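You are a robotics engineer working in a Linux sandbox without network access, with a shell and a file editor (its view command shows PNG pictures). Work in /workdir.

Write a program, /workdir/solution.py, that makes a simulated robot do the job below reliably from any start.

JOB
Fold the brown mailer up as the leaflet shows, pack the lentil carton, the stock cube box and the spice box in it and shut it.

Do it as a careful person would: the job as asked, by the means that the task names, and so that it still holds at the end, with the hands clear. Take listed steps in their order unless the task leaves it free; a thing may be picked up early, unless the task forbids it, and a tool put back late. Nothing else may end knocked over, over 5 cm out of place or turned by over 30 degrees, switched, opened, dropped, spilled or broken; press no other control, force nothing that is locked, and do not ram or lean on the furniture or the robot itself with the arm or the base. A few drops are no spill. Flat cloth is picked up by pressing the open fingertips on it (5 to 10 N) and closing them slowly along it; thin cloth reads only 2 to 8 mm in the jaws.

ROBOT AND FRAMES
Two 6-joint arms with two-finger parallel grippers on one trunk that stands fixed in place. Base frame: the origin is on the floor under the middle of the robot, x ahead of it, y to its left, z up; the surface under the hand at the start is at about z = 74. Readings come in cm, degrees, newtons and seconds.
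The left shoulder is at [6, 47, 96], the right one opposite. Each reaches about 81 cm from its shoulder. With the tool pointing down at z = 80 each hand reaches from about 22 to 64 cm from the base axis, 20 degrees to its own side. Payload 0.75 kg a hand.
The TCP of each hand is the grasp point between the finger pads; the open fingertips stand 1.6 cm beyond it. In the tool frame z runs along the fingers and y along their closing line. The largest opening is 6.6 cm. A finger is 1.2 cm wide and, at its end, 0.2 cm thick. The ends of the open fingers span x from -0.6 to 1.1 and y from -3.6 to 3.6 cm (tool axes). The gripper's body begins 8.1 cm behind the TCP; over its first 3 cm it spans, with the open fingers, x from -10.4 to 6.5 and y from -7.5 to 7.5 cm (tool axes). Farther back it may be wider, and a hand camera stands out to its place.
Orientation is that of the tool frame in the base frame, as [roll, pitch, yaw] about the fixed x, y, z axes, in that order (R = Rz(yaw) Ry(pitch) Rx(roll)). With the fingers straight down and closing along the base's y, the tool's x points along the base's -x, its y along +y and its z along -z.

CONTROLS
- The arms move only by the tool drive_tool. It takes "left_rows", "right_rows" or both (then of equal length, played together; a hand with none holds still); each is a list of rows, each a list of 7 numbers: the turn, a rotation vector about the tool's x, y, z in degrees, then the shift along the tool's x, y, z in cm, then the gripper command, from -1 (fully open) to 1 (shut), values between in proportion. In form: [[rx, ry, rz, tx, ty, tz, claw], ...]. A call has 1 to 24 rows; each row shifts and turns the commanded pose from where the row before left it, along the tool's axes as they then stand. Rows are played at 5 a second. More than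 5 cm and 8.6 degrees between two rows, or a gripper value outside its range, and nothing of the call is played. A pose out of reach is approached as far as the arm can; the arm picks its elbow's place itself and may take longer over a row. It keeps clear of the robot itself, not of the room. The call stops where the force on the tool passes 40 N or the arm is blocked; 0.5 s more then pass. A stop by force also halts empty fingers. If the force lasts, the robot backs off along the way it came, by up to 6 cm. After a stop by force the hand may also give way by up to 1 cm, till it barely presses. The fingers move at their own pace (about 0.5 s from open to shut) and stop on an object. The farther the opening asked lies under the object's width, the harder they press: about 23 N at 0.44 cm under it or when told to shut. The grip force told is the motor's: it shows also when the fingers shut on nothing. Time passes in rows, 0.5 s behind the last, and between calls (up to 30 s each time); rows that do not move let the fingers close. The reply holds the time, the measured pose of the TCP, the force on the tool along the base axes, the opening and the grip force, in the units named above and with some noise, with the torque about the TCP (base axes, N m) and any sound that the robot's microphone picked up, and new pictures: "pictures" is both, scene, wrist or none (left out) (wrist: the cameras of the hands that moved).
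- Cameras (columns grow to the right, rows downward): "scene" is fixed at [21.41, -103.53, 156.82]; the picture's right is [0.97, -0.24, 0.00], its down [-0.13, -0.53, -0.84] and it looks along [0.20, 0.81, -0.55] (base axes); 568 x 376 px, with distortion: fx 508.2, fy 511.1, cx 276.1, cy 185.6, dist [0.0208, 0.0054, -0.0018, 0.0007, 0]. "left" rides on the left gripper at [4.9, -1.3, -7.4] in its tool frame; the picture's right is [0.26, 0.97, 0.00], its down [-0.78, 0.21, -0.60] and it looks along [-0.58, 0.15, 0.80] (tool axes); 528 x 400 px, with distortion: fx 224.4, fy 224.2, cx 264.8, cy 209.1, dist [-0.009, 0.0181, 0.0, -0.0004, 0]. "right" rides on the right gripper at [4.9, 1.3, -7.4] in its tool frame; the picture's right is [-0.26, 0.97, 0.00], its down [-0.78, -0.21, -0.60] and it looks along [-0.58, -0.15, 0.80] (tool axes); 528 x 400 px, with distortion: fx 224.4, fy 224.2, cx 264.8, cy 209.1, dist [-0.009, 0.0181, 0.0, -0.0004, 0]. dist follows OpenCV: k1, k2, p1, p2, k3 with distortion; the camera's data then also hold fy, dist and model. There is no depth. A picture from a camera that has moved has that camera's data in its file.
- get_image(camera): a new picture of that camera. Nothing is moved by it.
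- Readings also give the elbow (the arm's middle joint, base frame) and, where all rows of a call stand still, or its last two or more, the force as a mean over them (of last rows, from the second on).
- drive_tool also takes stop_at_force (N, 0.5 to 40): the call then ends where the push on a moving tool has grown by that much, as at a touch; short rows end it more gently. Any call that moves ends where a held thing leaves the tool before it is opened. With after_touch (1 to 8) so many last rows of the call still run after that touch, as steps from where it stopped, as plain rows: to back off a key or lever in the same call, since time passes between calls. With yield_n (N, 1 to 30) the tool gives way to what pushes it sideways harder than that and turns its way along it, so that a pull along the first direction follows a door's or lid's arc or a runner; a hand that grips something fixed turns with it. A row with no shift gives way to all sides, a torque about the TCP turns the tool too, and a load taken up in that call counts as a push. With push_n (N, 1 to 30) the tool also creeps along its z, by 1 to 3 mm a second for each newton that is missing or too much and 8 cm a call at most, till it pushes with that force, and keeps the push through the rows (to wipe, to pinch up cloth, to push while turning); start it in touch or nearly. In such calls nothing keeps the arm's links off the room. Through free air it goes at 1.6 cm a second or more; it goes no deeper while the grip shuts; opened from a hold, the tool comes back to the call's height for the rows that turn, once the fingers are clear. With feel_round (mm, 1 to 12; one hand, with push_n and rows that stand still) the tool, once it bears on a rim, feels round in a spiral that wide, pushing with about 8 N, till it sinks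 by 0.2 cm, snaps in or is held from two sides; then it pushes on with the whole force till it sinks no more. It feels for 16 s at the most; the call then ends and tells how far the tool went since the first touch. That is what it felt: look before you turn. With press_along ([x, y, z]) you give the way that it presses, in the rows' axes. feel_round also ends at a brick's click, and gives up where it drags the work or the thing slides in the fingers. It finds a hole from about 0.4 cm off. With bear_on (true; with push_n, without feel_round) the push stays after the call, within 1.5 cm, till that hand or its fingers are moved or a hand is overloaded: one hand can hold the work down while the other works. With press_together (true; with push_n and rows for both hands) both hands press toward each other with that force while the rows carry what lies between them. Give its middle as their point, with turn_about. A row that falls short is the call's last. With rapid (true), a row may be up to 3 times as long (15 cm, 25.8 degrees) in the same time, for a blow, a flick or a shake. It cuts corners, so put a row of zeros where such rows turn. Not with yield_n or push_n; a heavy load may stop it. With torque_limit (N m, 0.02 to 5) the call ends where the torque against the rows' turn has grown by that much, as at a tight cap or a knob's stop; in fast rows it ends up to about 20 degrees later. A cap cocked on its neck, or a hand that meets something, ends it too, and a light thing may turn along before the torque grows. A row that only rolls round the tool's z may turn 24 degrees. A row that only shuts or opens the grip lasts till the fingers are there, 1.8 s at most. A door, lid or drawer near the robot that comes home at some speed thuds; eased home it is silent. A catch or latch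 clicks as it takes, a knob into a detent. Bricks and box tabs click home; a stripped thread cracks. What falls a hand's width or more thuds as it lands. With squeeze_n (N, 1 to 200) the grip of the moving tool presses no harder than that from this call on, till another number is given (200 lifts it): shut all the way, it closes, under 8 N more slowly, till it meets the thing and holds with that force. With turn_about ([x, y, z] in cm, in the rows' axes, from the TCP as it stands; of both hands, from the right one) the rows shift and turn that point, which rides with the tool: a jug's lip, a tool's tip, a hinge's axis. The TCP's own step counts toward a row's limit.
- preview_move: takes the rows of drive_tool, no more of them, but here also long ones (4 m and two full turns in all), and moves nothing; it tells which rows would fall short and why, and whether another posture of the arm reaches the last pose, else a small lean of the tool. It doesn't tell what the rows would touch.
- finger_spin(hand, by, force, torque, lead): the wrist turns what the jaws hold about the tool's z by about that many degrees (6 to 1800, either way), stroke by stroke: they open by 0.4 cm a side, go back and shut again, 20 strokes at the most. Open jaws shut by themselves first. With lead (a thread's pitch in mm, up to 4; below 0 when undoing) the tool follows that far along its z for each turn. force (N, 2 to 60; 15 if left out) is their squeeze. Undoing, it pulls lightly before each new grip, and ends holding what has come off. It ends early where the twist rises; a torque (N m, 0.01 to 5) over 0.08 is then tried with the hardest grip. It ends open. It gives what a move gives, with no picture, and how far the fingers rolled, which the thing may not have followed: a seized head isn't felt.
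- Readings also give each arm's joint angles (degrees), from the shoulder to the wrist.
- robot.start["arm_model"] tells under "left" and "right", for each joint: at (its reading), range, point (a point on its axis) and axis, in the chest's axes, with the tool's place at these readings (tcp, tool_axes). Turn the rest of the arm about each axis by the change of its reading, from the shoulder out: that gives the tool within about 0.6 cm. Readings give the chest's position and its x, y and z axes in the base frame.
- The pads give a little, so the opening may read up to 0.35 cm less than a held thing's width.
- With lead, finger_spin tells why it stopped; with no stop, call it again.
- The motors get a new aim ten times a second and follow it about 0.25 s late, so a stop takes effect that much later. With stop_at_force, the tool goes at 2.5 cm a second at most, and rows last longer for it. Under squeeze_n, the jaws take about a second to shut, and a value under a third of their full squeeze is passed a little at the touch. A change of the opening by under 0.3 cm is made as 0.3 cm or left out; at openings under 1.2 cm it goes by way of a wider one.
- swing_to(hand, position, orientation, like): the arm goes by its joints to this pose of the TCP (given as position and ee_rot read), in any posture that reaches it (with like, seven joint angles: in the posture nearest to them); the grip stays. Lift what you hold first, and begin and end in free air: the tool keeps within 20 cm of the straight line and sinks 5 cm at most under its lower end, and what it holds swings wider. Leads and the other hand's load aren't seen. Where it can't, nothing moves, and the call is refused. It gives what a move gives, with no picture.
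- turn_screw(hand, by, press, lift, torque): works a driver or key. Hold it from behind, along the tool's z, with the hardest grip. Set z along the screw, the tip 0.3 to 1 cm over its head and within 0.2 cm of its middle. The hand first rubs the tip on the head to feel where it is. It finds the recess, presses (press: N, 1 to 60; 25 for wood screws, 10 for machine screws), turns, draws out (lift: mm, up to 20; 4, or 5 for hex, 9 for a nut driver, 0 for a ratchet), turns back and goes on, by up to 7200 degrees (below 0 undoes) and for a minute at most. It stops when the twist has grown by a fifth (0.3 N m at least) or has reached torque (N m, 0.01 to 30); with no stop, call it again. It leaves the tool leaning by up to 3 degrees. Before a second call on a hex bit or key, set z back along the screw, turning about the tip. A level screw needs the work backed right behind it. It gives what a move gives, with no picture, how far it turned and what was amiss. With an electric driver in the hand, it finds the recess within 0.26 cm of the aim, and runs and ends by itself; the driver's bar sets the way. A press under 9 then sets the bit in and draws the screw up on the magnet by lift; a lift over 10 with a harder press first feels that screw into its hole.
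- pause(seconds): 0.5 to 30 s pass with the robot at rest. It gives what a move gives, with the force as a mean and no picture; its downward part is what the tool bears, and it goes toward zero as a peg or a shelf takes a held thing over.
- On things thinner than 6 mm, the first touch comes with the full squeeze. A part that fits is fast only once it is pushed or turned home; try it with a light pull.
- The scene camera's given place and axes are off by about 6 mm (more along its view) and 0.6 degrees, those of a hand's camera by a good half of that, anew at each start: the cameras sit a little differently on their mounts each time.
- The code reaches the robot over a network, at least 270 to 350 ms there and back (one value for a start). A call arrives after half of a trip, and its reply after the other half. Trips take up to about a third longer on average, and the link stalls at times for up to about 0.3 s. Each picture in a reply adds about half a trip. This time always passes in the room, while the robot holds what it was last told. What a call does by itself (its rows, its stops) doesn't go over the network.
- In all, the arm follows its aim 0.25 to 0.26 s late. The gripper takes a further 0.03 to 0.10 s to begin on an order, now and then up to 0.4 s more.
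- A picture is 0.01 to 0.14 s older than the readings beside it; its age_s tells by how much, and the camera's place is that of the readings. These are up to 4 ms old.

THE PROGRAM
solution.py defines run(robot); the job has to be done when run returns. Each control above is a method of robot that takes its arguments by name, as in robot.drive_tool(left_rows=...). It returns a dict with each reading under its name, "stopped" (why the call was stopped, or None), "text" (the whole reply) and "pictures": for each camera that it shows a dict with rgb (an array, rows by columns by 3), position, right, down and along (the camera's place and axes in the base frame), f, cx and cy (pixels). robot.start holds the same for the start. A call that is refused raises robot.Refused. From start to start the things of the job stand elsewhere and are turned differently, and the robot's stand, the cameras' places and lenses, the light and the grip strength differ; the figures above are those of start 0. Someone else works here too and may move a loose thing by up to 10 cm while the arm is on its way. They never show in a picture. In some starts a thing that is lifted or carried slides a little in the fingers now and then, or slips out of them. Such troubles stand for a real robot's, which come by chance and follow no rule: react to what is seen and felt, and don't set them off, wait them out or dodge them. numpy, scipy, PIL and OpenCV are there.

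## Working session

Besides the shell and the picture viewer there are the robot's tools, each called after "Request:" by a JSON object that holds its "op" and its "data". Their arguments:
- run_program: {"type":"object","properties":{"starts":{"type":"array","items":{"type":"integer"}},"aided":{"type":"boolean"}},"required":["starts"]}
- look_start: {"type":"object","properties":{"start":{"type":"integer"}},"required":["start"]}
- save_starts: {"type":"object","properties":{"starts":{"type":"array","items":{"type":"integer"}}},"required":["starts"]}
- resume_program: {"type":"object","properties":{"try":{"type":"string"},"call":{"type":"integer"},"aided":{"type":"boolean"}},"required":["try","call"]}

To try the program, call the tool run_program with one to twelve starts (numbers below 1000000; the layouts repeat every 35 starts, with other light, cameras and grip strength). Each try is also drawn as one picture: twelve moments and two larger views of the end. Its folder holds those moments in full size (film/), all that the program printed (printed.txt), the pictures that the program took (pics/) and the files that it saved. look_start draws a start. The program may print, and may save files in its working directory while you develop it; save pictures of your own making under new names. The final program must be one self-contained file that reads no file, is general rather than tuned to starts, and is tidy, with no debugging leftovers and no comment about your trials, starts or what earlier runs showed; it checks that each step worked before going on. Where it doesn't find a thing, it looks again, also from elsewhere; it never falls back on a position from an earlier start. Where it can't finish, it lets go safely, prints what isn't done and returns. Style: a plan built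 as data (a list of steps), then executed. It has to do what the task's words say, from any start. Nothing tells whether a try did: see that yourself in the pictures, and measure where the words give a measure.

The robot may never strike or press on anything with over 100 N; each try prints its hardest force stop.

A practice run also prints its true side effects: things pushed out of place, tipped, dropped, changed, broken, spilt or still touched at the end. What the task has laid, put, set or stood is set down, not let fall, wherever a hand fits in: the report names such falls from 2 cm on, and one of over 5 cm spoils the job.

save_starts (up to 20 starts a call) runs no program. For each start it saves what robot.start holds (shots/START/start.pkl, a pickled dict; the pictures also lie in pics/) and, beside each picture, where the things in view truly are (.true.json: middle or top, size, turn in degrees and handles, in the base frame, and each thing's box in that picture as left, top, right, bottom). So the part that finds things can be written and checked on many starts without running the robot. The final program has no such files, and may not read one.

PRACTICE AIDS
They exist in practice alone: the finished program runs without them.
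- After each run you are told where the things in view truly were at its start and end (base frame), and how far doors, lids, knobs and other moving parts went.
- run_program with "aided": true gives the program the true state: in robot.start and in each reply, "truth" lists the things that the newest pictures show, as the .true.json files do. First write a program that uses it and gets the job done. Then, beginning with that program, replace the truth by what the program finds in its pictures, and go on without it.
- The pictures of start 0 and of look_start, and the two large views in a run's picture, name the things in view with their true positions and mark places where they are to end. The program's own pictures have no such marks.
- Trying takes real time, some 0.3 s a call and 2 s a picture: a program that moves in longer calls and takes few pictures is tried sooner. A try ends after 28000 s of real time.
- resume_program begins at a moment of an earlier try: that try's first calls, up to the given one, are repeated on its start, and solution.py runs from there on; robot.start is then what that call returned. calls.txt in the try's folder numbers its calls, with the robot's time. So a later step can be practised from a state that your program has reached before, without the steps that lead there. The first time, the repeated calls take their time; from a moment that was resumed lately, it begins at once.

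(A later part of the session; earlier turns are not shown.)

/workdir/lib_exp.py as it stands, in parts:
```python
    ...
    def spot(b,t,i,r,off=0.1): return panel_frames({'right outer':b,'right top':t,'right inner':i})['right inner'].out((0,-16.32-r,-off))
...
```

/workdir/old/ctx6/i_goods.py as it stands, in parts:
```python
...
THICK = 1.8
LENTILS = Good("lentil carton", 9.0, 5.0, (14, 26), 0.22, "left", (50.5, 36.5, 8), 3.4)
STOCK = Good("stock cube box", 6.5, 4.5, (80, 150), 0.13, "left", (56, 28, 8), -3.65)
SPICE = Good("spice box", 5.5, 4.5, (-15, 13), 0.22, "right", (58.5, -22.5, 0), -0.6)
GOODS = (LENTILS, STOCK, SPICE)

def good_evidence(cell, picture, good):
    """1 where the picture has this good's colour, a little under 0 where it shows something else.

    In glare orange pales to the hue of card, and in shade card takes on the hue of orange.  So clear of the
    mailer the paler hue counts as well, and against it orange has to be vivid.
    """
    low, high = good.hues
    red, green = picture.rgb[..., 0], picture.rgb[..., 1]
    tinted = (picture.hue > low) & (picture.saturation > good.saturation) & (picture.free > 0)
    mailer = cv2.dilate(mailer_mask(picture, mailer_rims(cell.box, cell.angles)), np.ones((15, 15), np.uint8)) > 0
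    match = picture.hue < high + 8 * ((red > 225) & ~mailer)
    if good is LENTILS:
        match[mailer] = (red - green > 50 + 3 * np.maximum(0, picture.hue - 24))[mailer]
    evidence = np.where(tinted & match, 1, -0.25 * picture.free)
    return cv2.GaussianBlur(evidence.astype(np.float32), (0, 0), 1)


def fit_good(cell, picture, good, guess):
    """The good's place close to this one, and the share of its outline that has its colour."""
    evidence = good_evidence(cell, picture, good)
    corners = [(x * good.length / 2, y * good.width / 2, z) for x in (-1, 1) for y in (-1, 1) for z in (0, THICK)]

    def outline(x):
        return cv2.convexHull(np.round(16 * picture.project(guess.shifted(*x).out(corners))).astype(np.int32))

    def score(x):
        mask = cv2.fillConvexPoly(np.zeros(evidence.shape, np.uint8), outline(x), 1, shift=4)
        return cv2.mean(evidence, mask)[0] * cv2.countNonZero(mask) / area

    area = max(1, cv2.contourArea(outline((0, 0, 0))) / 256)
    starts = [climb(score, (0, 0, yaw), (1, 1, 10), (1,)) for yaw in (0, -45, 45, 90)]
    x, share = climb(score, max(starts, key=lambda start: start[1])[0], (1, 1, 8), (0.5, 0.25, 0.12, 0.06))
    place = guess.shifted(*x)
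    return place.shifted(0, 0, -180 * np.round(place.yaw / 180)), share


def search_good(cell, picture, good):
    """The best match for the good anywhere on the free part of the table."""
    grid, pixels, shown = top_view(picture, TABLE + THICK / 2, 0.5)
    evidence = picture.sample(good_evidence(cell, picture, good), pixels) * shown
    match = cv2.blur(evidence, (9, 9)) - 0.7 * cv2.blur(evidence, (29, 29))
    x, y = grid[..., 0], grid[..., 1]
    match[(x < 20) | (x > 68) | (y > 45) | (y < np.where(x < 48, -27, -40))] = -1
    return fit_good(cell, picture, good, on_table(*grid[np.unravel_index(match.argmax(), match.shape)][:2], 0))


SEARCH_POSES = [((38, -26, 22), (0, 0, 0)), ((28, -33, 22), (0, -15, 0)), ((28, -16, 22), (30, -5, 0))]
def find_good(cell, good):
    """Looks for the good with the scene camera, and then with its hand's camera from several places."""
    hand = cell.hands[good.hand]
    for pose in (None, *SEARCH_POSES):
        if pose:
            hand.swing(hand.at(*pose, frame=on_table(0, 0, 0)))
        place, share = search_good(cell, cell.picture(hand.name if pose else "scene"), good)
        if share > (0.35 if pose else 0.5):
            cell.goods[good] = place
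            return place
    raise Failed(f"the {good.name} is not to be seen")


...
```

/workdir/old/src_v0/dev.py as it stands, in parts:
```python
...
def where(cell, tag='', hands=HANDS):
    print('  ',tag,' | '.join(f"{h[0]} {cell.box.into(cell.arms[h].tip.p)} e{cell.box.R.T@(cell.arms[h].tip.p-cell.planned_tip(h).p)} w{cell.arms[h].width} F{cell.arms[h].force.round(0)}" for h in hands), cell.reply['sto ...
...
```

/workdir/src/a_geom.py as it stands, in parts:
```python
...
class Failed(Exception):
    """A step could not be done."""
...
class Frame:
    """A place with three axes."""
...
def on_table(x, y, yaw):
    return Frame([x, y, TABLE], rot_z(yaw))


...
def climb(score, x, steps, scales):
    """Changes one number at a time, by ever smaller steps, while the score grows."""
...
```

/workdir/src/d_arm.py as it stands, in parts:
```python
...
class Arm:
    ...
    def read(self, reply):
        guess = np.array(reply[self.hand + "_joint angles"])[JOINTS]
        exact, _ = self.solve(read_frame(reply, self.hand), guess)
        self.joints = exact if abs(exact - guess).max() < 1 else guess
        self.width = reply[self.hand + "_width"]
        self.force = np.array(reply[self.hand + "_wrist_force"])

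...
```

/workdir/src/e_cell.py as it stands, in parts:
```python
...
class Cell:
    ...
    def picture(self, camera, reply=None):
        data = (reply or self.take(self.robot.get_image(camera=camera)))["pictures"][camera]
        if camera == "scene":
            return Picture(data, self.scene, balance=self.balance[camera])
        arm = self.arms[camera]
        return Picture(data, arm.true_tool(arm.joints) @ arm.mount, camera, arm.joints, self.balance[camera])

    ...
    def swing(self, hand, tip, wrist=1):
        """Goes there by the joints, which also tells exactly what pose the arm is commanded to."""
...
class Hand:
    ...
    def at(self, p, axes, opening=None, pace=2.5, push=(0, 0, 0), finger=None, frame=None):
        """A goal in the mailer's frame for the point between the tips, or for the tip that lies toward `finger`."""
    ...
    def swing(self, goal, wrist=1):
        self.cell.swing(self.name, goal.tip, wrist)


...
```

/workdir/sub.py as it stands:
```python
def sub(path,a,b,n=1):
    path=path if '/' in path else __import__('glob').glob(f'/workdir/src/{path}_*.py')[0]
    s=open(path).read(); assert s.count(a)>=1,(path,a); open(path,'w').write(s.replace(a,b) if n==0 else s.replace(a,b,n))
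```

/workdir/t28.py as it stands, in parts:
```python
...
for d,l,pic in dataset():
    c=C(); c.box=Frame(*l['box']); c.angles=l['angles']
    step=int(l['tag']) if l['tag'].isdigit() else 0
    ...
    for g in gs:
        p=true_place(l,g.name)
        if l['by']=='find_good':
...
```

View /workdir/v/a.png

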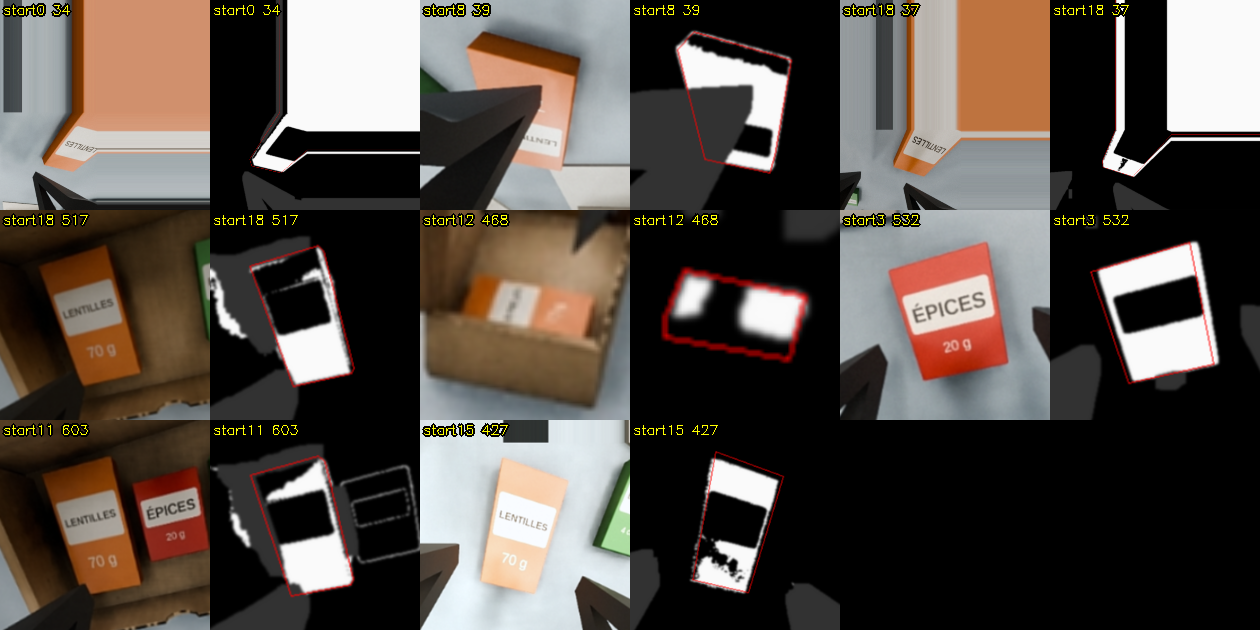

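```bash
cd /workdir && python3 - <<'E'
from sub import sub
import re
s=open('src/i_goods.py').read()
a=s.index('def good_evidence'); b=s.index('def fit_good')
s=s[:a]+'''def good_evidence(picture, good):
    """1 where the picture has this good's colour, a little under 0 where it shows something else.

    Orange turns toward the hue of card in glare and in shade, where it is told from card by being vivid.
    """
    low, high = good.hues
    red, green = picture.rgb[..., 0], picture.rgb[..., 1]
    if good is LENTILS:
        high = np.where((red - green > 48) | (red > 170), high + 4 * picture.saturation + 6 * (red > 240), low)
    match = (picture.hue > low) & (picture.hue < high) & (picture.saturation > good.saturation)
    return cv2.GaussianBlur((np.where(match, 1, -0.25) * picture.free).astype(np.float32), (0, 0), 1)


'''+s[b:]
s=s.replace('good_evidence(cell, picture, good)','good_evidence(picture, good)')
open('src/i_goods.py','w').write(s)
sub('i','(14, 26), 0.22,','(13.5, 24.5), 0.14,')
sub('i','(80, 150), 0.13,','(75, 150), 0.1,')
sub('i','(-15, 13), 0.22,','(-15, 13), 0.2,')
sub('i','''    starts = [climb(score, (0, 0, yaw), (1, 1, 10), (1,)) for yaw in (0, -45, 45, 90)]
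    x, share = climb(score, max(starts, key=lambda start: start[1])[0], (1, 1, 8), (0.5, 0.25, 0.12, 0.06))
''','''    fits = [climb(score, (0, 0, yaw), (1, 1, 8), (1, 0.5, 0.25, 0.12, 0.06)) for yaw in (0, -45, 45, 90)]
    x, share = max(fits, key=lambda fit: fit[1] - (0.0007 * abs(fit[0][2]) if good in cell.goods else 0))
''')
sub('i','''    return fit_good(cell, picture, good, on_table(*grid[np.unravel_index(match.argmax(), match.shape)][:2], 0))
''','''    spot = grid[np.unravel_index(match.argmax(), match.shape)]
    return fit_good(cell, picture, good, on_table(*spot[:2], cell.goods.get(good, Frame()).yaw))
''')
sub('i','''    hand = cell.hands[good.hand]
    for pose in (None, *SEARCH_POSES):
        if pose:
            hand.swing(hand.at(*pose, frame=on_table(0, 0, 0)))
        place, share = search_good(cell, cell.picture(hand.name if pose else "scene"), good)
        if share > (0.35 if pose else 0.5):
            cell.goods[good] = place
            return place
    raise Failed(f"the {good.name} is not to be seen")
''','''    hand, fits = cell.hands[good.hand], []
    for pose in (None, *SEARCH_POSES):
        if pose:
            hand.swing(hand.at(*pose, frame=on_table(0, 0, 0)))
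        fits.append(search_good(cell, cell.picture(hand.name if pose else "scene"), good))
        if fits[-1][1] > (0.48 if pose else 0.58):
            break
    place, share = max(fits, key=lambda fit: fit[1])
    if share < 0.3:
        raise Failed(f"the {good.name} is not to be seen")
    cell.goods[good] = place
    return place
''')
E
sed -i 's/^if sys.argv.*$//; s/c=C(); c.box/c=C(); c.goods={}; c.box/; s/^        p=true_place(l,g.name)$/        p=true_place(l,g.name); c.goods={g:p} if p is not None and (step>3 or l["by"]!="find_good") else {}/' t28.py; python3 t28.py
```

```text
('le', 'find', False) 36 31 share [0.3  0.53 0.58] err [0.24 0.45 0.68] yaw [0.37 1.   3.  ]
('le', 'find', True) 63 57 share [-0.12  0.4   0.64] err [0.4  0.75 9.18] yaw [ 0.88  4.17 48.53]
('le', 'look_inside', 0) 104 104 share [0.45 0.52 0.58] err [0.16 0.34 0.5 ] yaw [0.52 1.39 2.21]
('le', 'take_good', 0) 105 105 share [0.05 0.56 0.65] err [0.2  0.37 0.63] yaw [0.37 0.75 4.69]
('sp', 'find', False) 13 13 share [0.63 0.63 0.66] err [0.2  0.35 0.4 ] yaw [1.48 2.04 2.18]
('sp', 'find', True) 52 47 share [-0.    0.6   0.68] err [ 0.19  0.46 42.74] yaw [ 2.    3.8  43.52]
('sp', 'look_inside', 0) 36 36 share [0.5  0.56 0.61] err [0.16 0.3  0.39] yaw [0.5  1.41 2.9 ]
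('sp', 'take_good', 0) 95 95 share [0.52 0.6  0.66] err [0.19 0.39 0.57] yaw [0.38 0.88 6.35]
('st', 'find', False) 20 14 share [0.56 0.59 0.62] err [0.21 0.34 0.41] yaw [0.94 1.55 2.28]
('st', 'find', True) 50 47 share [-0.    0.58  0.7 ] err [ 0.28  0.68 18.42] yaw [ 1.08  4.1  62.48]
('st', 'look_inside', 0) 78 78 share [0.53 0.58 0.62] err [0.2  0.32 0.42] yaw [0.3  0.83 1.43]
('st', 'take_good', 0) 102 102 share [0.55 0.61 0.67] err [0.2  0.36 0.72] yaw [ 0.38  0.92 10.91]
071_start13 #519 st s s0.55 e0.9 y17 vis1.0 [55.5 28.5]
065_start31 #480 le s s0.16 e2.6 y4 vis1.0 [41.5  4.5]
065_start31 #482 le l s0.30 e0.7 y3 vis0.8 [39.   4.4]
065_start31 #548 sp s s0.07 e2.5 y44 vis1.0 [ 57.  -24.2]
065_start31 #566 sp s s-0.00 e42.7 y15 vis1.0 [66.2 27.5]
065_start0 #34 le take_good s0.13 e[-0.2  0. ] y5
068_start8 #485 le s s0.47 e0.5 y5 vis1.0 [50.8 37. ]
068_start8 #510 st s s0.16 e3.4 y62 vis1.0 [58.5 29. ]
071_start21 #29 le s s-0.12 e9.2 y49 vis1.0 [46.5 38.6]
071_start21 #31 le l s0.49 e0.2 y0 vis1.0 [40.9 31.1]
070_start18 #37 le take_good s0.05 e[0.1 0.3] y-4
065_start14 #424 st s s0.34 e1.3 y16 vis1.0 [57. 28.]
065_start5 #29 le s s0.39 e0.2 y1 vis1.0 [49.  31.1]
065_start5 #49 le s s0.40 e0.2 y2 vis1.0 [50.6 36.6]
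065_start5 #420 le s s0.39 e0.4 y0 vis1.0 [39.5  4.4]
070_start19 #50 le s s0.27 e0.9 y1 vis1.0 [51.2 36.5]
066_start12 #468 le s s0.30 e1.5 y6 vis1.0 [37.8  2.5]
066_start12 #474 le l s0.42 e0.4 y1 vis0.8 [37.5  3.6]
070_start6 #97 sp take_good s0.73 e[ 0.4 -0.3] y-6
066_start7 #521 sp s s0.18 e1.1 y4 vis1.0 [ 60.  -21.5]
070_start11 #29 le s s0.49 e0.5 y5 vis1.0 [40.2 28.6]
070_start16 #57 st take_good s0.81 e[0.4 0.6] y11
070_start16 #471 st s s-0.00 e18.4 y43 vis1.0 [69.  40.2]
071_start25 #486 sp s s0.10 e2.7 y2 vis1.0 [ 61.5 -22.4]
070_start34 #412 st s s0.25 e2.6 y2 vis1.0 [57.8 28.6]
```

```bash
cd /workdir && sed -i 's/(red > 170)/(red > 135)/' src/i_goods.py && python3 t28.py | grep -E "'le'| le "; sed -n '/^29 /,$p' runs/071_start13/dev.txt | cut -c1-230
```

```text
('le', 'find', False) 36 31 share [0.3  0.53 0.6 ] err [0.27 0.44 0.68] yaw [0.45 1.33 3.  ]
('le', 'find', True) 63 57 share [-0.11  0.53  0.66] err [0.32 0.63 9.18] yaw [ 1.15  4.   48.53]
('le', 'look_inside', 0) 104 104 share [0.45 0.54 0.58] err [0.16 0.34 0.5 ] yaw [0.52 1.39 2.21]
('le', 'take_good', 0) 105 105 share [0.06 0.57 0.66] err [0.21 0.39 0.56] yaw [0.41 0.86 4.44]
065_start31 #480 le s s0.17 e2.6 y4 vis1.0 [41.5  4.5]
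065_start31 #482 le l s0.30 e0.7 y3 vis0.8 [39.   4.4]
065_start0 #34 le take_good s0.13 e[-0.2  0.2] y2
068_start8 #485 le s s0.50 e0.3 y2 vis1.0 [50.8 36.8]
071_start21 #29 le s s-0.11 e9.2 y49 vis1.0 [46.5 38.6]
071_start21 #31 le l s0.49 e0.2 y0 vis1.0 [40.9 31.1]
070_start18 #37 le take_good s0.06 e[0.1 0.4] y-4
070_start19 #50 le s s0.33 e0.9 y0 vis1.0 [51.2 36.5]
066_start12 #468 le s s0.30 e1.5 y6 vis1.0 [37.8  2.5]
066_start12 #474 le l s0.42 e0.4 y1 vis0.8 [37.5  3.6]
29 shut the lid #694
  try
   [tuck1655] [0.1 0. ] -0.2 t0 Lt=84 Li=95 Rt=82 Ri=97 Rw=97 | l [-9.1 24.1  9. ] e[-0.1  0.1 -0. ] w6.61 F[ 0. -1.  3.]
   [tuck1655] [0.1 0. ] -0.2 t0 Lt=84 Li=95 Rt=82 Ri=97 Rw=97 | l [-9.1 24.1  8.9] e[-0.1  0.1 -0.1] w6.61 F[-1.  0.  2.]
   [tuck1656] [0.1 0. ] -0.2 t0 Lt=84 Li=95 Rt=82 Ri=97 Rw=97 | l [-9.1 24.1  8.9] e[-0.1  0.1 -0.1] w6.61 F[-0. -0.  2.]
   [tuck1656] [0.1 0. ] -0.2 t0 lid=4 flap=67 Lt=84 Rt=82 Ri=97 Rw=97 | l [-9.1 24.1  8.9] e[-0.1  0.1 -0.1] w6.61 F[-0.  1.  2.]
   [tuck1656] [0.1 0. ] -0.2 t0 lid=6 flap=78 Lt=84 Rt=82 Ri=97 Rw=97 | l [-9.2 24.1  8.9] e[-0.2  0.1 -0.1] w6.61 F[-1.  1.  3.]
   [tuck1656] [0.1 0. ] -0.2 t0 lid=5 flap=91 Lt=84 Rt=82 Ri=97 Rw=97 | l [-9.2 24.1  8.9] e[-0.2  0.1 -0.1] w6.61 F[ 0. -0.  2.]
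   [tuck1656] [0.1 0. ] -0.2 t0 lid=2 flap=110 Lt=84 Rt=82 Ri=97 Rw=97 | l [-9.2 24.1  8.9] e[-0.2  0.1 -0.1] w6.61 F[-1.  0.  2.]
   [tuck1657] [-0.1  0. ] -0.2 t0 lid=5 flap=110 Lt=84 Rt=82 Ri=97 Rw=97 | l [-9.2 24.1  8.9] e[-0.2  0.1 -0.1] w6.61 F[-1.  1.  1.]
   [tuck1657] [-0.1  0. ] -0.2 t0 lid=12 flap=107 Lt=84 Li=95 Rt=82 Ri=97 Rw=97 | l [-9.2 24.1  8.9] e[-0.2  0.1 -0.1] w6.61 F[1. 0. 2.]
   [tuck1657] [-0.1  0. ] -0.2 t0 lid=20 flap=107 Lt=84 Li=95 Rt=82 Ri=97 Rw=97 | l [-9.2 24.2  8.8] e[-0.2  0.2 -0.2] w6.61 F[-0.  0.  1.]
   [tuck1657] [-0.1  0. ] -0.2 t0 lid=30 flap=109 Lt=84 Li=95 Rt=82 Ri=97 Rw=97 | l [-9.2 24.2  8.8] e[-0.2  0.2 -0.2] w6.61 F[ 0. -0.  0.]
   [tuck1657] [-0.1  0. ] -0.2 t0 lid=38 flap=109 Lt=84 Li=95 Rt=82 Ri=97 Rw=97 | l [-9.2 24.2  8.8] e[-0.2  0.2 -0.2] w6.61 F[-0.  1.  0.]
   [tuck1657] [0.2 0. ] 0.5 t0 lid=50 flap=106 Lt=84 Li=95 Rt=82 Ri=97 Rw=97 | l [-9.2 24.2  8.8] e[-0.2  0.2 -0.2] w6.61 F[-0. -0.  0.] r [-2.5 -0.6 11.4] e[-0.   0.2  0.2] w3.81 F[-1.  1.  2.]
    # 736 STOP stopped in row 2 (right hand): the held thing left the tool; t ['tuck_flap:1662']
    # 737 STOP stopped in row 1 (right hand): the held thing left the tool; t ['tuck_flap:1662']
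   [tuck1662] [0.6 0. ] 1.2 t0 lid=59 flap=100 Lt=84 Li=95 Rt=82 Ri=97 Rw=97 | l [-9.1 24.2  8.8] e[-0.1  0.2 -0.2] w6.61 F[0. 0. 2.] r [-3.2 -0.7 10.3] e[-0.7  0.1 -0.5] w3.53 F[-2. -2.  5.]
   [tuck1662] [1. 0.] 1.6 t0 lid=63 flap=98 Lt=84 Li=95 Rt=82 Ri=97 Rw=97 | l [-9.1 24.2  8.8] e[-0.1  0.2 -0.2] w6.61 F[-1. -0.  3.] r [-3.1 -0.7  9.7] e[-0.2  0.  -0.5] w3.5 F[1. 2. 4.]
   [tuck1662] [1.1 0. ] 1.6 t0 lid=63 flap=98 Lt=84 Li=95 Rt=82 Ri=97 Rw=97 | l [-9.1 24.2  8.7] e[-0.1  0.2 -0.3] w6.61 F[ 0. -0.  2.] r [-3.2 -0.7  9.6] e[-0.1  0.   0.2] w3.46 F[-1. -1. 10.]
   [tuck1662] [1.2 0.1] 1.6 t0 lid=63 flap=99 Lt=84 Li=95 Rt=82 Ri=97 Rw=97 | l [-9.1 24.2  8.7] e[-0.1  0.2 -0.3] w6.61 F[-2. -1.  2.] r [-3.2 -0.5  9.6] e[0.2 0.2 0.9] w3.53 F[-2. -3. 14.]
   [tuck1662] [1.4 0.2] 1.6 t0 lid=63 flap=100 Lt=84 Li=95 Rt=82 Ri=97 Rw=97 | l [-9.1 24.2  8.7] e[-0.1  0.2 -0.3] w6.61 F[-1. -1.  2.] r [-3.2 -0.4  9.5] e[0.4 0.3 1.5] w3.6 F[-2. -2. 18.]
    # 753 STOP stopped in row 5 (right hand): the held thing left the tool; t ['tuck_flap:1665']
   [tuck1665] [1.9 0. ] 2.7 t0 lid=62 flap=81 Lt=84 Li=95 Rt=82 Ri=97 Rw=97 | l [-9.2 24.2  8.7] e[-0.2  0.2 -0.3] w6.61 F[ 2. -1. -5.] r [-2.8 -0.8 10.2] e[-0.2 -0.1 -0.5] w3.43 F[ 0.  0. -4.]
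   [tuck1662] [2.4 0. ] 3.4 t0 lid=63 flap=80 Lt=84 Li=95 Rt=82 Ri=97 Rw=97 | l [-9.1 24.2  8.8] e[-0.1  0.2 -0.2] w6.61 F[ 2. -1. -4.] r [-2.5 -1.  10.3] e[-0.2 -0.2 -0.5] w3.04 F[ 2.  4. -0.]
   [tuck1662] [2.4 0. ] 3.4 t0 lid=66 flap=79 Lt=84 Li=95 Rt=82 Ri=97 Rw=97 | l [-9.1 24.1  8.8] e[-0.1  0.1 -0.2] w6.61 F[ 2. -0. -5.] r [-2.7 -1.   9.7] e[-0.1 -0.2 -0.5] w3.04 F[0. 2. 5.]
   [tuck1662] [2.5 0. ] 3.4 t0 lid=70 flap=78 Lt=84 Li=95 Rt=82 Ri=97 Rw=97 | l [-9.1 24.1  8.8] e[-0.1  0.1 -0.2] w6.61 F[ 1. -1. -5.] r [-3.  -0.9  8.9] e[-0.  -0.2 -0.6] w3.04 F[1. 1. 4.]
   [tuck1662] [2.6 0. ] 3.4 t0 lid=74 flap=78 Lt=84 Li=95 Rt=82 Ri=97 Rw=97 | l [-9.1 24.1  8.8] e[-0.1  0.1 -0.2] w6.61 F[ 2. -1. -3.] r [-3.2 -1.   8.1] e[ 0.1 -0.3 -0.5] w3.04 F[1. 2. 4.]
   [tuck1662] [2.6 0. ] 3.4 t0 lid=78 flap=75 Lt=84 Li=95 Rt=82 Ri=97 Rw=97 | l [-9.1 24.1  8.9] e[-0.1  0.1 -0.1] w6.61 F[ 2. -0. -4.] r [-3.4 -1.1  7.5] e[ 0.  -0.4 -0.6] w3.04 F[0. 1. 4.]
   [tuck1665] [2.7 0.1] 3.4 t0 lid=65 flap=70 Lt=84 Li=95 Rt=82 Ri=97 Rw=97 | l [-9.1 24.1  8.9] e[-0.1  0.1 -0.1] w6.61 F[ 1. -1. -3.] r [-2.7 -0.9 10. ] e[-0.3 -0.1 -0.6] w3.01 F[-1. -0. -5.]
   [tuck1662] [3.2 0.1] 4.5 t0 lid=65 flap=70 Lt=84 Li=95 Rt=82 Ri=97 Rw=97 | l [-9.1 24.1  8.9] e[-0.1  0.1 -0.1] w6.61 F[ 2. -1. -4.] r [-2.2 -1.  10.3] e[-0.1 -0.2 -0.5] w2.62 F[1. 2. 2.]
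   [tuck1662] [3.2 0.1] 4.5 t0 lid=69 flap=70 Lt=84 Li=95 Rt=82 Ri=97 Rw=97 | l [-9.  24.2  8.9] e[-0.   0.2 -0.1] w6.61 F[ 1. -1. -3.] r [-2.5 -1.   9.6] e[-0.1 -0.2 -0.6] w2.62 F[0. 1. 4.]
   [tuck1662] [3.2 0.1] 4.5 t0 lid=72 flap=70 Lt=84 Li=95 Rt=82 Ri=97 Rw=97 | l [-9.  24.2  8.9] e[-0.   0.2 -0.1] w6.61 F[ 2. -1. -2.] r [-2.8 -1.   8.9] e[-0.  -0.3 -0.6] w2.62 F[2. 2. 4.]
   [tuck1662] [3.2 0.1] 4.5 t0 lid=75 flap=70 Lt=84 Li=95 Rt=82 Ri=97 Rw=97 | l [-9.  24.2  8.9] e[-0.   0.2 -0.1] w6.61 F[ 2. -0. -3.] r [-3.  -1.   8.1] e[ 0.1 -0.3 -0.6] w2.62 F[1. 1. 4.]
   [tuck1662] [3.3 0.1] 4.5 t0 lid=78 flap=69 Lt=84 Li=95 Rt=82 Ri=97 Rw=97 | l [-9.  24.2  8.9] e[-0.   0.2 -0.1] w6.61 F[ 2. -0. -3.] r [-3.1 -1.1  7.6] e[ 0.1 -0.3 -0.5] w2.62 F[1. 1. 4.]
   [shut1683] [3.5 0.1] 5.1 t0 lid=77 flap=66 Lt=84 Li=95 Rt=82 Rw=97 | l [-9.  24.1  9. ] e[ 0.   0.1 -0. ] w6.61 F[ 0. -0. -2.] r [-3.7 -1.1  7.9] e[ 0.4 -0.3 -0.3] w4.27 F[ 1. -0. -4.]
   [shut1683] [3.4 0.1] 5.1 t0 lid=77 flap=65 Lt=84 Li=95 Rt=82 Rw=97 | l [-9.  24.1  9. ] e[ 0.   0.1 -0. ] w6.61 F[-1.  1. -1.] r [-4.3 -1.   8.2] e[ 0.4 -0.3 -0.3] w5.18 F[-0. -1. -4.]
   [shut1683] [3.4 0.1] 5.1 t0 lid=76 flap=65 Lt=84 Li=95 Rt=82 Ri=97 Rw=97 | l [-9.  24.1  9. ] e[ 0.   0.1 -0. ] w6.61 F[ 1. -0. -2.] r [-5.3 -0.7  8.4] e[-0.2  0.  -0.2] w5.95 F[-2.  0. -2.]
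   [shut1686] [3.5 0.1] 5.1 t0 lid=81 flap=65 Lt=84 Li=95 Rt=82 Ri=97 Rw=97 | l [-9.  24.1  9. ] e[0.  0.1 0. ] w6.61 F[ 0. -0. -2.] r [-5.6 -0.8  7.3] e[-0.2 -0.  -0.5] w5.95 F[-5. -3.  4.]
   [shut1686] [3.6 0.2] 5.1 t0 lid=85 Lt=84 Li=95 Rt=82 Rw=97 | l [-9.  24.1  9. ] e[0.  0.1 0. ] w6.61 F[ 1. -0. -1.] r [-5.7 -0.7  6.5] e[-0.1 -0.  -0.3] w5.95 F[-4. -6.  8.]
   [shut1686] [3.7 0.2] 5.1 t0 lid=86 flap=56 Lt=84 Li=95 Rt=82 Rw=97 | l [-9.  24.1  9. ] e[0.  0.1 0. ] w6.61 F[ 0. -1. -1.] r [-5.6 -0.7  6.2] e[-0.   0.  -0.1] w5.92 F[-4. -5. 10.]
   [shut1688] [3.8 0.3] 5.1 t0 lid=83 flap=55 Lt=84 Li=95 Rt=82 Rw=97 | l [-9.  24.1  9. ] e[0.  0.1 0. ] w6.61 F[ 0. -0. -1.] r [-6.  -0.8  6.5] e[-0.3 -0.1 -0.7] w5.95 F[ 3.  4. -5.]
   [shut1688] [3.8 0.3] 5.1 t0 lid=54 flap=55 Lt=84 Li=95 Rt=82 Ri=97 Rw=97 | l [-9.  24.1  9. ] e[0.  0.1 0. ] w6.61 F[-0.  0. -1.] r [-5.9 -0.8 11.8] e[-0.3 -0.1 -0.4] w5.98 F[ 1.  1. -4.]
   [shut1688] [3.8 0.3] 5.2 t0 lid=53 flap=55 Lt=84 Li=95 Rt=82 Ri=97 Rw=97 | l [-9.  24.1  9.1] e[0.  0.1 0.1] w6.61 F[ 0.  0. -1.]
  look [43.   1.4] 4.3 q[0.87] err [-0.2 -0.2] -0.1 lid=54/53 flap=55/55 Lt=90/84 Rt=90/82 Ri=90/97 Rw=91/97
  look [39.8  0.4] -3.5 q[0.88] err [-0.1 -0.1] -0.3 Lt=90/84 Rt=90/82 Ri=90/97 Rw=91/97
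  try
   [tuck1654] [0.1 0.1] 0.3 t0 Lt=84 Li=95 Rt=82 Ri=97 Rw=97 | l [-3.   9.3  9.5] e[ 0.  -0.   0.2] w0.0 F[-4.  3.  3.] r [  3.  -12.   24.1] e[-0.   0.   0.1] w6.58 F[-6. -2.  1.]
   [tuck1654] [0.1 0.1] 0.3 t0 Lt=84 Li=95 Rt=82 Ri=97 Rw=97 | l [-2.9  9.3  7.7] e[ 0.1 -0.   0.2] w0.0 F[-4.  2.  5.] r [  3.  -12.   24.1] e[0.  0.  0.1] w6.58 F[-4. -1.  1.]
   [tuck1654] [0.1 0.1] 0.3 t0 Lt=84 Li=95 Rt=82 Ri=97 Rw=97 | l [-2.9  9.3  6.6] e[ 0.1 -0.   0.1] w0.0 F[-3.  2.  4.] r [  3.1 -11.9  24.1] e[0.1 0.1 0.1] w6.58 F[-4. -1.  2.]
   [tuck1654] [0.1 0.1] 0.3 t0 Lt=84 Li=95 Rt=82 Ri=97 Rw=97 | l [-2.4  9.4  6.5] e[0.6 0.1 0.1] w0.0 F[-3.  2. 13.] r [  3.1 -11.9  24.1] e[0.1 0.1 0.1] w6.58 F[-3. -2.  0.]
   [tuck1655] [0.1 0.1] 0.3 t0 Lt=84 Li=95 Rt=82 Ri=97 Rw=97 | l [-2.3  9.4  6.5] e[0.7 0.1 0.1] w0.0 F[-2.  2. 13.] r [-5.3 -0.5 16.9] e[-0.2  0.2  0.1] w5.56 F[-3. -5.  2.]
   [tuck1655] [0.1 0.1] 0.3 t0 Lt=84 Li=95 Rt=82 Ri=97 Rw=97 | l [-2.3  9.4  6.5] e[0.7 0.1 0.1] w0.0 F[-2.  2. 11.] r [-5.3 -0.5 13.9] e[-0.2  0.2  0.1] w5.56 F[-0.  0.  2.]
   [tuck1656] [0.1 0.1] 0.3 t0 Lt=84 Li=95 Rt=82 Ri=97 Rw=97 | l [-2.3  9.4  6.5] e[0.7 0.1 0.1] w0.0 F[-1.  1. 12.] r [-4.8 -0.7 13.3] e[-0.   0.1  0.2] w5.56 F[ 1. -0.  1.]
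   [tuck1656] [0.1 0.1] 0.3 t0 lid=62 flap=63 Lt=84 Rt=82 Ri=97 Rw=97 | l [-2.2  9.4  6.5] e[0.8 0.1 0.1] w0.0 F[-0.  1. 11.] r [-4.6 -0.8 11.7] e[ 0.2 -0.1  0.1] w6.19 F[1. 1. 4.]
   [tuck1656] [0.1 0.1] 0.3 t0 lid=72 flap=64 Lt=84 Rt=82 Ri=97 Rw=97 | l [-2.2  9.4  6.5] e[0.8 0.1 0.1] w0.0 F[-1.  2. 12.] r [-3.7 -0.9 11. ] e[ 0.5 -0.1  0.1] w6.19 F[-4. -2.  5.]
   [tuck1656] [0.1 0.1] 0.3 t0 lid=77 flap=64 Lt=84 Rt=82 Ri=97 Rw=97 | l [-2.2  9.4  6.5] e[0.8 0.1 0.1] w0.0 F[-1.  1. 12.] r [-2.6 -1.2 10.8] e[ 1.  -0.5  0.1] w5.88 F[-4. -5.  4.]
   [tuck1656] [0.1 0.1] 0.3 t0 lid=77 flap=64 Lt=84 Rt=82 Ri=97 Rw=97 | l [-2.2  9.4  6.5] e[0.8 0.1 0.1] w0.0 F[-1.  2. 12.] r [-1.3 -1.5 10.7] e[ 1.4 -0.8  0. ] w5.0 F[-5. -4.  4.]
   [tuck1657] [0.1 0.1] 0.3 t0 lid=69 flap=64 Lt=84 Rt=82 Ri=97 Rw=97 | l [-2.2  9.4  6.5] e[0.8 0.1 0.1] w0.0 F[-0.  1. 12.] r [-2.2 -1.  11. ] e[ 0.3 -0.3 -0.2] w3.78 F[ 1. -0. -5.]
   [tuck1660] [0.1 0.1] 0.3 t0 lid=69 flap=64 Lt=84 Rt=82 Ri=97 Rw=97 | l [-2.4  9.3  6.5] e[ 0.6 -0.   0.1] w0.0 F[0. 0. 3.] r [-2.2 -1.  11.1] e[ 0.4 -0.2 -0.1] w3.78 F[ 2.  1. -4.]
   [tuck1660] [0.1 0.1] 0.3 t0 lid=68 flap=64 Lt=84 Rt=82 Ri=97 Rw=97 | l [-2.9  9.4  7.8] e[ 0.2  0.1 -0.2] w0.0 F[ 5. -2. -5.] r [-2.2 -0.9 11.2] e[ 0.4 -0.2  0. ] w3.78 F[ 1.  0. -2.]
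   [tuck1660] [0.1 0.1] 0.3 t0 lid=68 flap=64 Lt=84 Rt=82 Ri=97 Rw=97 | r [-2.1 -0.9 11.3] e[ 0.4 -0.2  0.1] w3.78 F[ 1.  0. -3.]
   [tuck1662] [0.2 0.1] 0.3 t0 lid=73 flap=64 Lt=84 Rt=82 Ri=97 Rw=97 | r [-2.6 -0.9 10.5] e[-0.1 -0.1 -0.3] w3.39 F[0. 2. 4.]
   [tuck1662] [0.2 0.1] 0.3 t0 lid=77 flap=64 Lt=84 Rt=82 Ri=97 Rw=97 | r [-2.8 -0.9  9.9] e[ 0.  -0.1 -0.4] w3.39 F[ 1. -1.  4.]
   [tuck1662] [0.3 0.1] 0.3 t0 lid=81 flap=64 Lt=84 Li=95 Rt=82 Ri=97 Rw=97 | r [-3.1 -0.8  9.2] e[ 0.1 -0.1 -0.2] w3.39 F[2. 2. 4.]
   [tuck1662] [0.3 0.1] 0.7 t0 lid=85 flap=60 Lt=84 Li=95 Rt=82 Ri=97 Rw=97 | r [-3.4 -0.9  8.6] e[ 0.1 -0.1 -0.1] w3.36 F[ 0. -0.  5.]
   [tuck1662] [0.4 0.3] 0.3 t0 lid=86 flap=51 Lt=84 Li=95 Rt=82 Ri=97 Rw=97 | r [-3.4 -0.7  8.4] e[0.2 0.1 0.4] w3.29 F[-1. -1. 10.]
   [shut1683] [0.1 0.2] 0.3 t0 lid=85 Lt=84 Li=95 Rt=82 Ri=97 Rw=97 | r [-4.  -0.9  8.1] e[ 0.1 -0.2 -0.1] w4.17 F[-1. -1. -4.]
   [shut1683] [0.2 0.2] 0.3 t0 lid=74 flap=60 Lt=84 Li=95 Rt=82 Ri=97 Rw=97 | r [-4.7 -0.7  8.4] e[-0.  -0.  -0.1] w5.18 F[-0.  0. -6.]
   [shut1683] [0.2 0.2] 0.3 t0 lid=71 flap=61 Lt=84 Rt=82 Ri=97 Rw=97 | r [-4.9 -0.8  8.6] e[ 0.3 -0.1  0. ] w6.02 F[ 0.  1. -4.]
   [shut1686] [0.2 0.2] 0.3 t0 lid=80 flap=61 Lt=84 Li=95 Rt=82 Ri=97 Rw=97 | r [-5.3 -0.8  7.6] e[ 0.1 -0.1 -0.2] w5.98 F[-3. -4.  4.]
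   [shut1686] [0.2 0.2] 0.3 t0 lid=85 flap=61 Lt=84 Li=95 Rt=82 Ri=97 Rw=97 | r [-5.3 -0.7  6.9] e[0.3 0.  0.1] w5.98 F[-2. -3.  6.]
   [shut1686] [0.2 0.2] 0.3 t0 lid=86 Lt=84 Li=95 Rt=82 Ri=97 Rw=97 | r [-5.3 -0.7  6.7] e[0.3 0.  0.3] w5.98 F[-3. -3. 10.]
   [shut1688] [0.2 0.2] 0.3 t0 lid=83 Lt=84 Li=95 Rt=82 Ri=97 Rw=97 | r [-5.6 -0.9  7.2] e[-0.  -0.2 -0. ] w5.98 F[ 3.  3. -5.]
   [shut1688] [0.2 0.2] -0.2 t0 Lt=84 Li=95 Rt=82 Ri=97 Rw=97 | r [-5.6 -0.8 12.3] e[ 0.  -0.1  0.1] w5.98 F[ 3.  3. -5.]
   [shut1688] [0.2 0.2] -0.1 t0 Lt=84 Li=95 Rt=82 Ri=97 Rw=97 | r [ -3.2 -16.   17.2] e[-0.2 -0.   0.2] w5.98 F[ 6.  3. -3.]
  look [39.8  0.5] -3.6 q[0.88] err [-0.2 -0.1] 0.1 lid=55/54 flap=51/53 Lt=90/84 Rt=90/82 Ri=90/97 Rw=91/97
FAILED at 29 shut the lid: it does not look right
```

```bash
cd /workdir && cat > lidtr.py <<'E'
import sys,re,glob
for d in sorted(glob.glob('runs/%s_start*'%sys.argv[1])):
    if len(sys.argv)>2 and d.split('start')[1] not in sys.argv[2].split(','): continue
    t=open(d+'/dev.txt').read(); i=t.find('\n29 ')
    if i<0: continue
    s=d[9:]+':'; lid=flap=0
    for l in t[i:].split('\n'):
        if l.strip()=='try': s+='\n  TRY'
        elif 'STOP' in l: s+=' !'
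        elif 'FAILED' in l: s+=' '+l[:60]
        elif l.startswith('  look'): s+=' LOOK '+' '.join(re.findall(r'(?:lid|flap)=\S+',l))
        m=re.match(r'   \[(\w+)\] \[ *(\S+) +(\S+) *\] (\S+)',l)
        if m:
            a=re.search(r'lid=(\S+)',l); b=re.search(r'flap=(\S+)',l); r=re.search(r' r \[([^\]]*)\] e\[([^\]]*)\] r?\d* ?w(\S+)',l)
            if not a and not b and '-a' not in sys.argv: continue
            s+=f" {a[1] if a else '-'}/{b[1] if b else '-'}"+(f"(b{float(m[2]):.1f}" if abs(float(m[2]))>0.35 else '(')+(' e%s,%s'%tuple(r[2].split()[::2]) if r and max(abs(float(v)) for v in r[2].split())>0.45 else '')+')'
    print(s.replace('()',''))
E
python3 lidtr.py 071 9,15,6,11,24,25
```

```text
start11:
  TRY 4/68 6/79 6/95 2/116 ! 7/110(b0.4) 10/116(b-0.4) ! 16/116(b-0.4) 24/116(b-0.4) 34/116(b-0.4) 45/116 53/116 58/116 64/116 69/116( e-0.1,-0.5) 74/113(b0.5) 73/100(b0.7) 73/100(b0.6) 73/100(b0.6) 82/96(b0.6) 88/91(b0.6) 91/88(b0.6) 91/88(b0.6) 91/88(b0.6) 91/88(b0.6) LOOK lid=112/91 flap=90/88
start15:
  TRY 4/67 6/78 6/93 3/114 8/110(b0.4) 11/111 19/109 27/109 36/110 47/109( e0.1,0.5) ! ! 55/108(b0.4) 60/107(b0.5) 66/106(b0.7) 71/104(b0.9) 74/103(b1.1) 73/101(b0.9) 73/101(b0.9) 73/101(b0.9) 81/97(b0.9) 87/93(b0.9) 91/88(b0.9) 91/88(b0.9) 91/88(b0.9) 91/88(b0.9) LOOK lid=114/91 flap=90/88
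start24:
  TRY 4/69 6/80 6/97 2/115 5/112 10/112(b-0.4) 17/112(b-0.4) 26/112(b-0.4) 36/112(b-0.4) 47/112(b-0.4 e0.,0.5) 55/115 58/115 63/115 68/114 72/114 70/102 70/102 70/102 79/98 87/93 91/88 91/88 91/88 91/- LOOK lid=108/91 flap=90/88
start25:
  TRY 4/69 7/80 7/95 3/116 7/112 12/112 14/115(b-0.7) 24/115(b-0.7) 33/116(b-0.7) 44/116(b-0.5 e0.1,0.7) ! 57/105(b0.6) 61/104(b0.7) 66/104(b0.7) 72/102(b0.8 e-0.1,-0.5) 74/101(b1.0) 74/101(b0.9) 74/101(b0.9) 74/101(b0.9) 82/97(b0.9) 87/92(b0.9) 91/88(b0.9) 91/88(b0.9) 91/88(b0.9) 91/-(b0.9) LOOK lid=116/91 flap=90/88
start6:
  TRY 4/70 6/82 6/94 2/113 7/108(b0.7) 14/108(b0.5) 22/107(b0.5) 31/107(b0.5) 40/106(b0.5) 50/104(b0.5) ! 57/106(b0.7) 61/105(b0.8) 66/104(b0.9) 71/103(b1.0) 74/102(b1.1) 74/101(b0.8) 74/101(b0.8) 74/101(b0.8) 80/98(b0.8) 87/93(b0.8) 91/88(b0.8) 91/88(b0.8) 91/88(b0.8) 91/88(b0.8) LOOK lid=93/91 flap=90/88
start9:
  TRY 4/67 6/78 6/93 3/112 6/110 12/106 20/106 28/108 37/108 48/111 ! 54/113 60/112(b0.4) 64/112(b0.5) 69/111(b0.5) 73/111(b0.6) 71/102(b0.8) 71/101(b0.7) 71/101(b0.7) 80/97(b0.7) 86/93(b0.7) 91/88(b0.7) 91/88(b0.7) 91/88(b0.7) 91/88(b0.7) LOOK lid=107/91 flap=90/88
```

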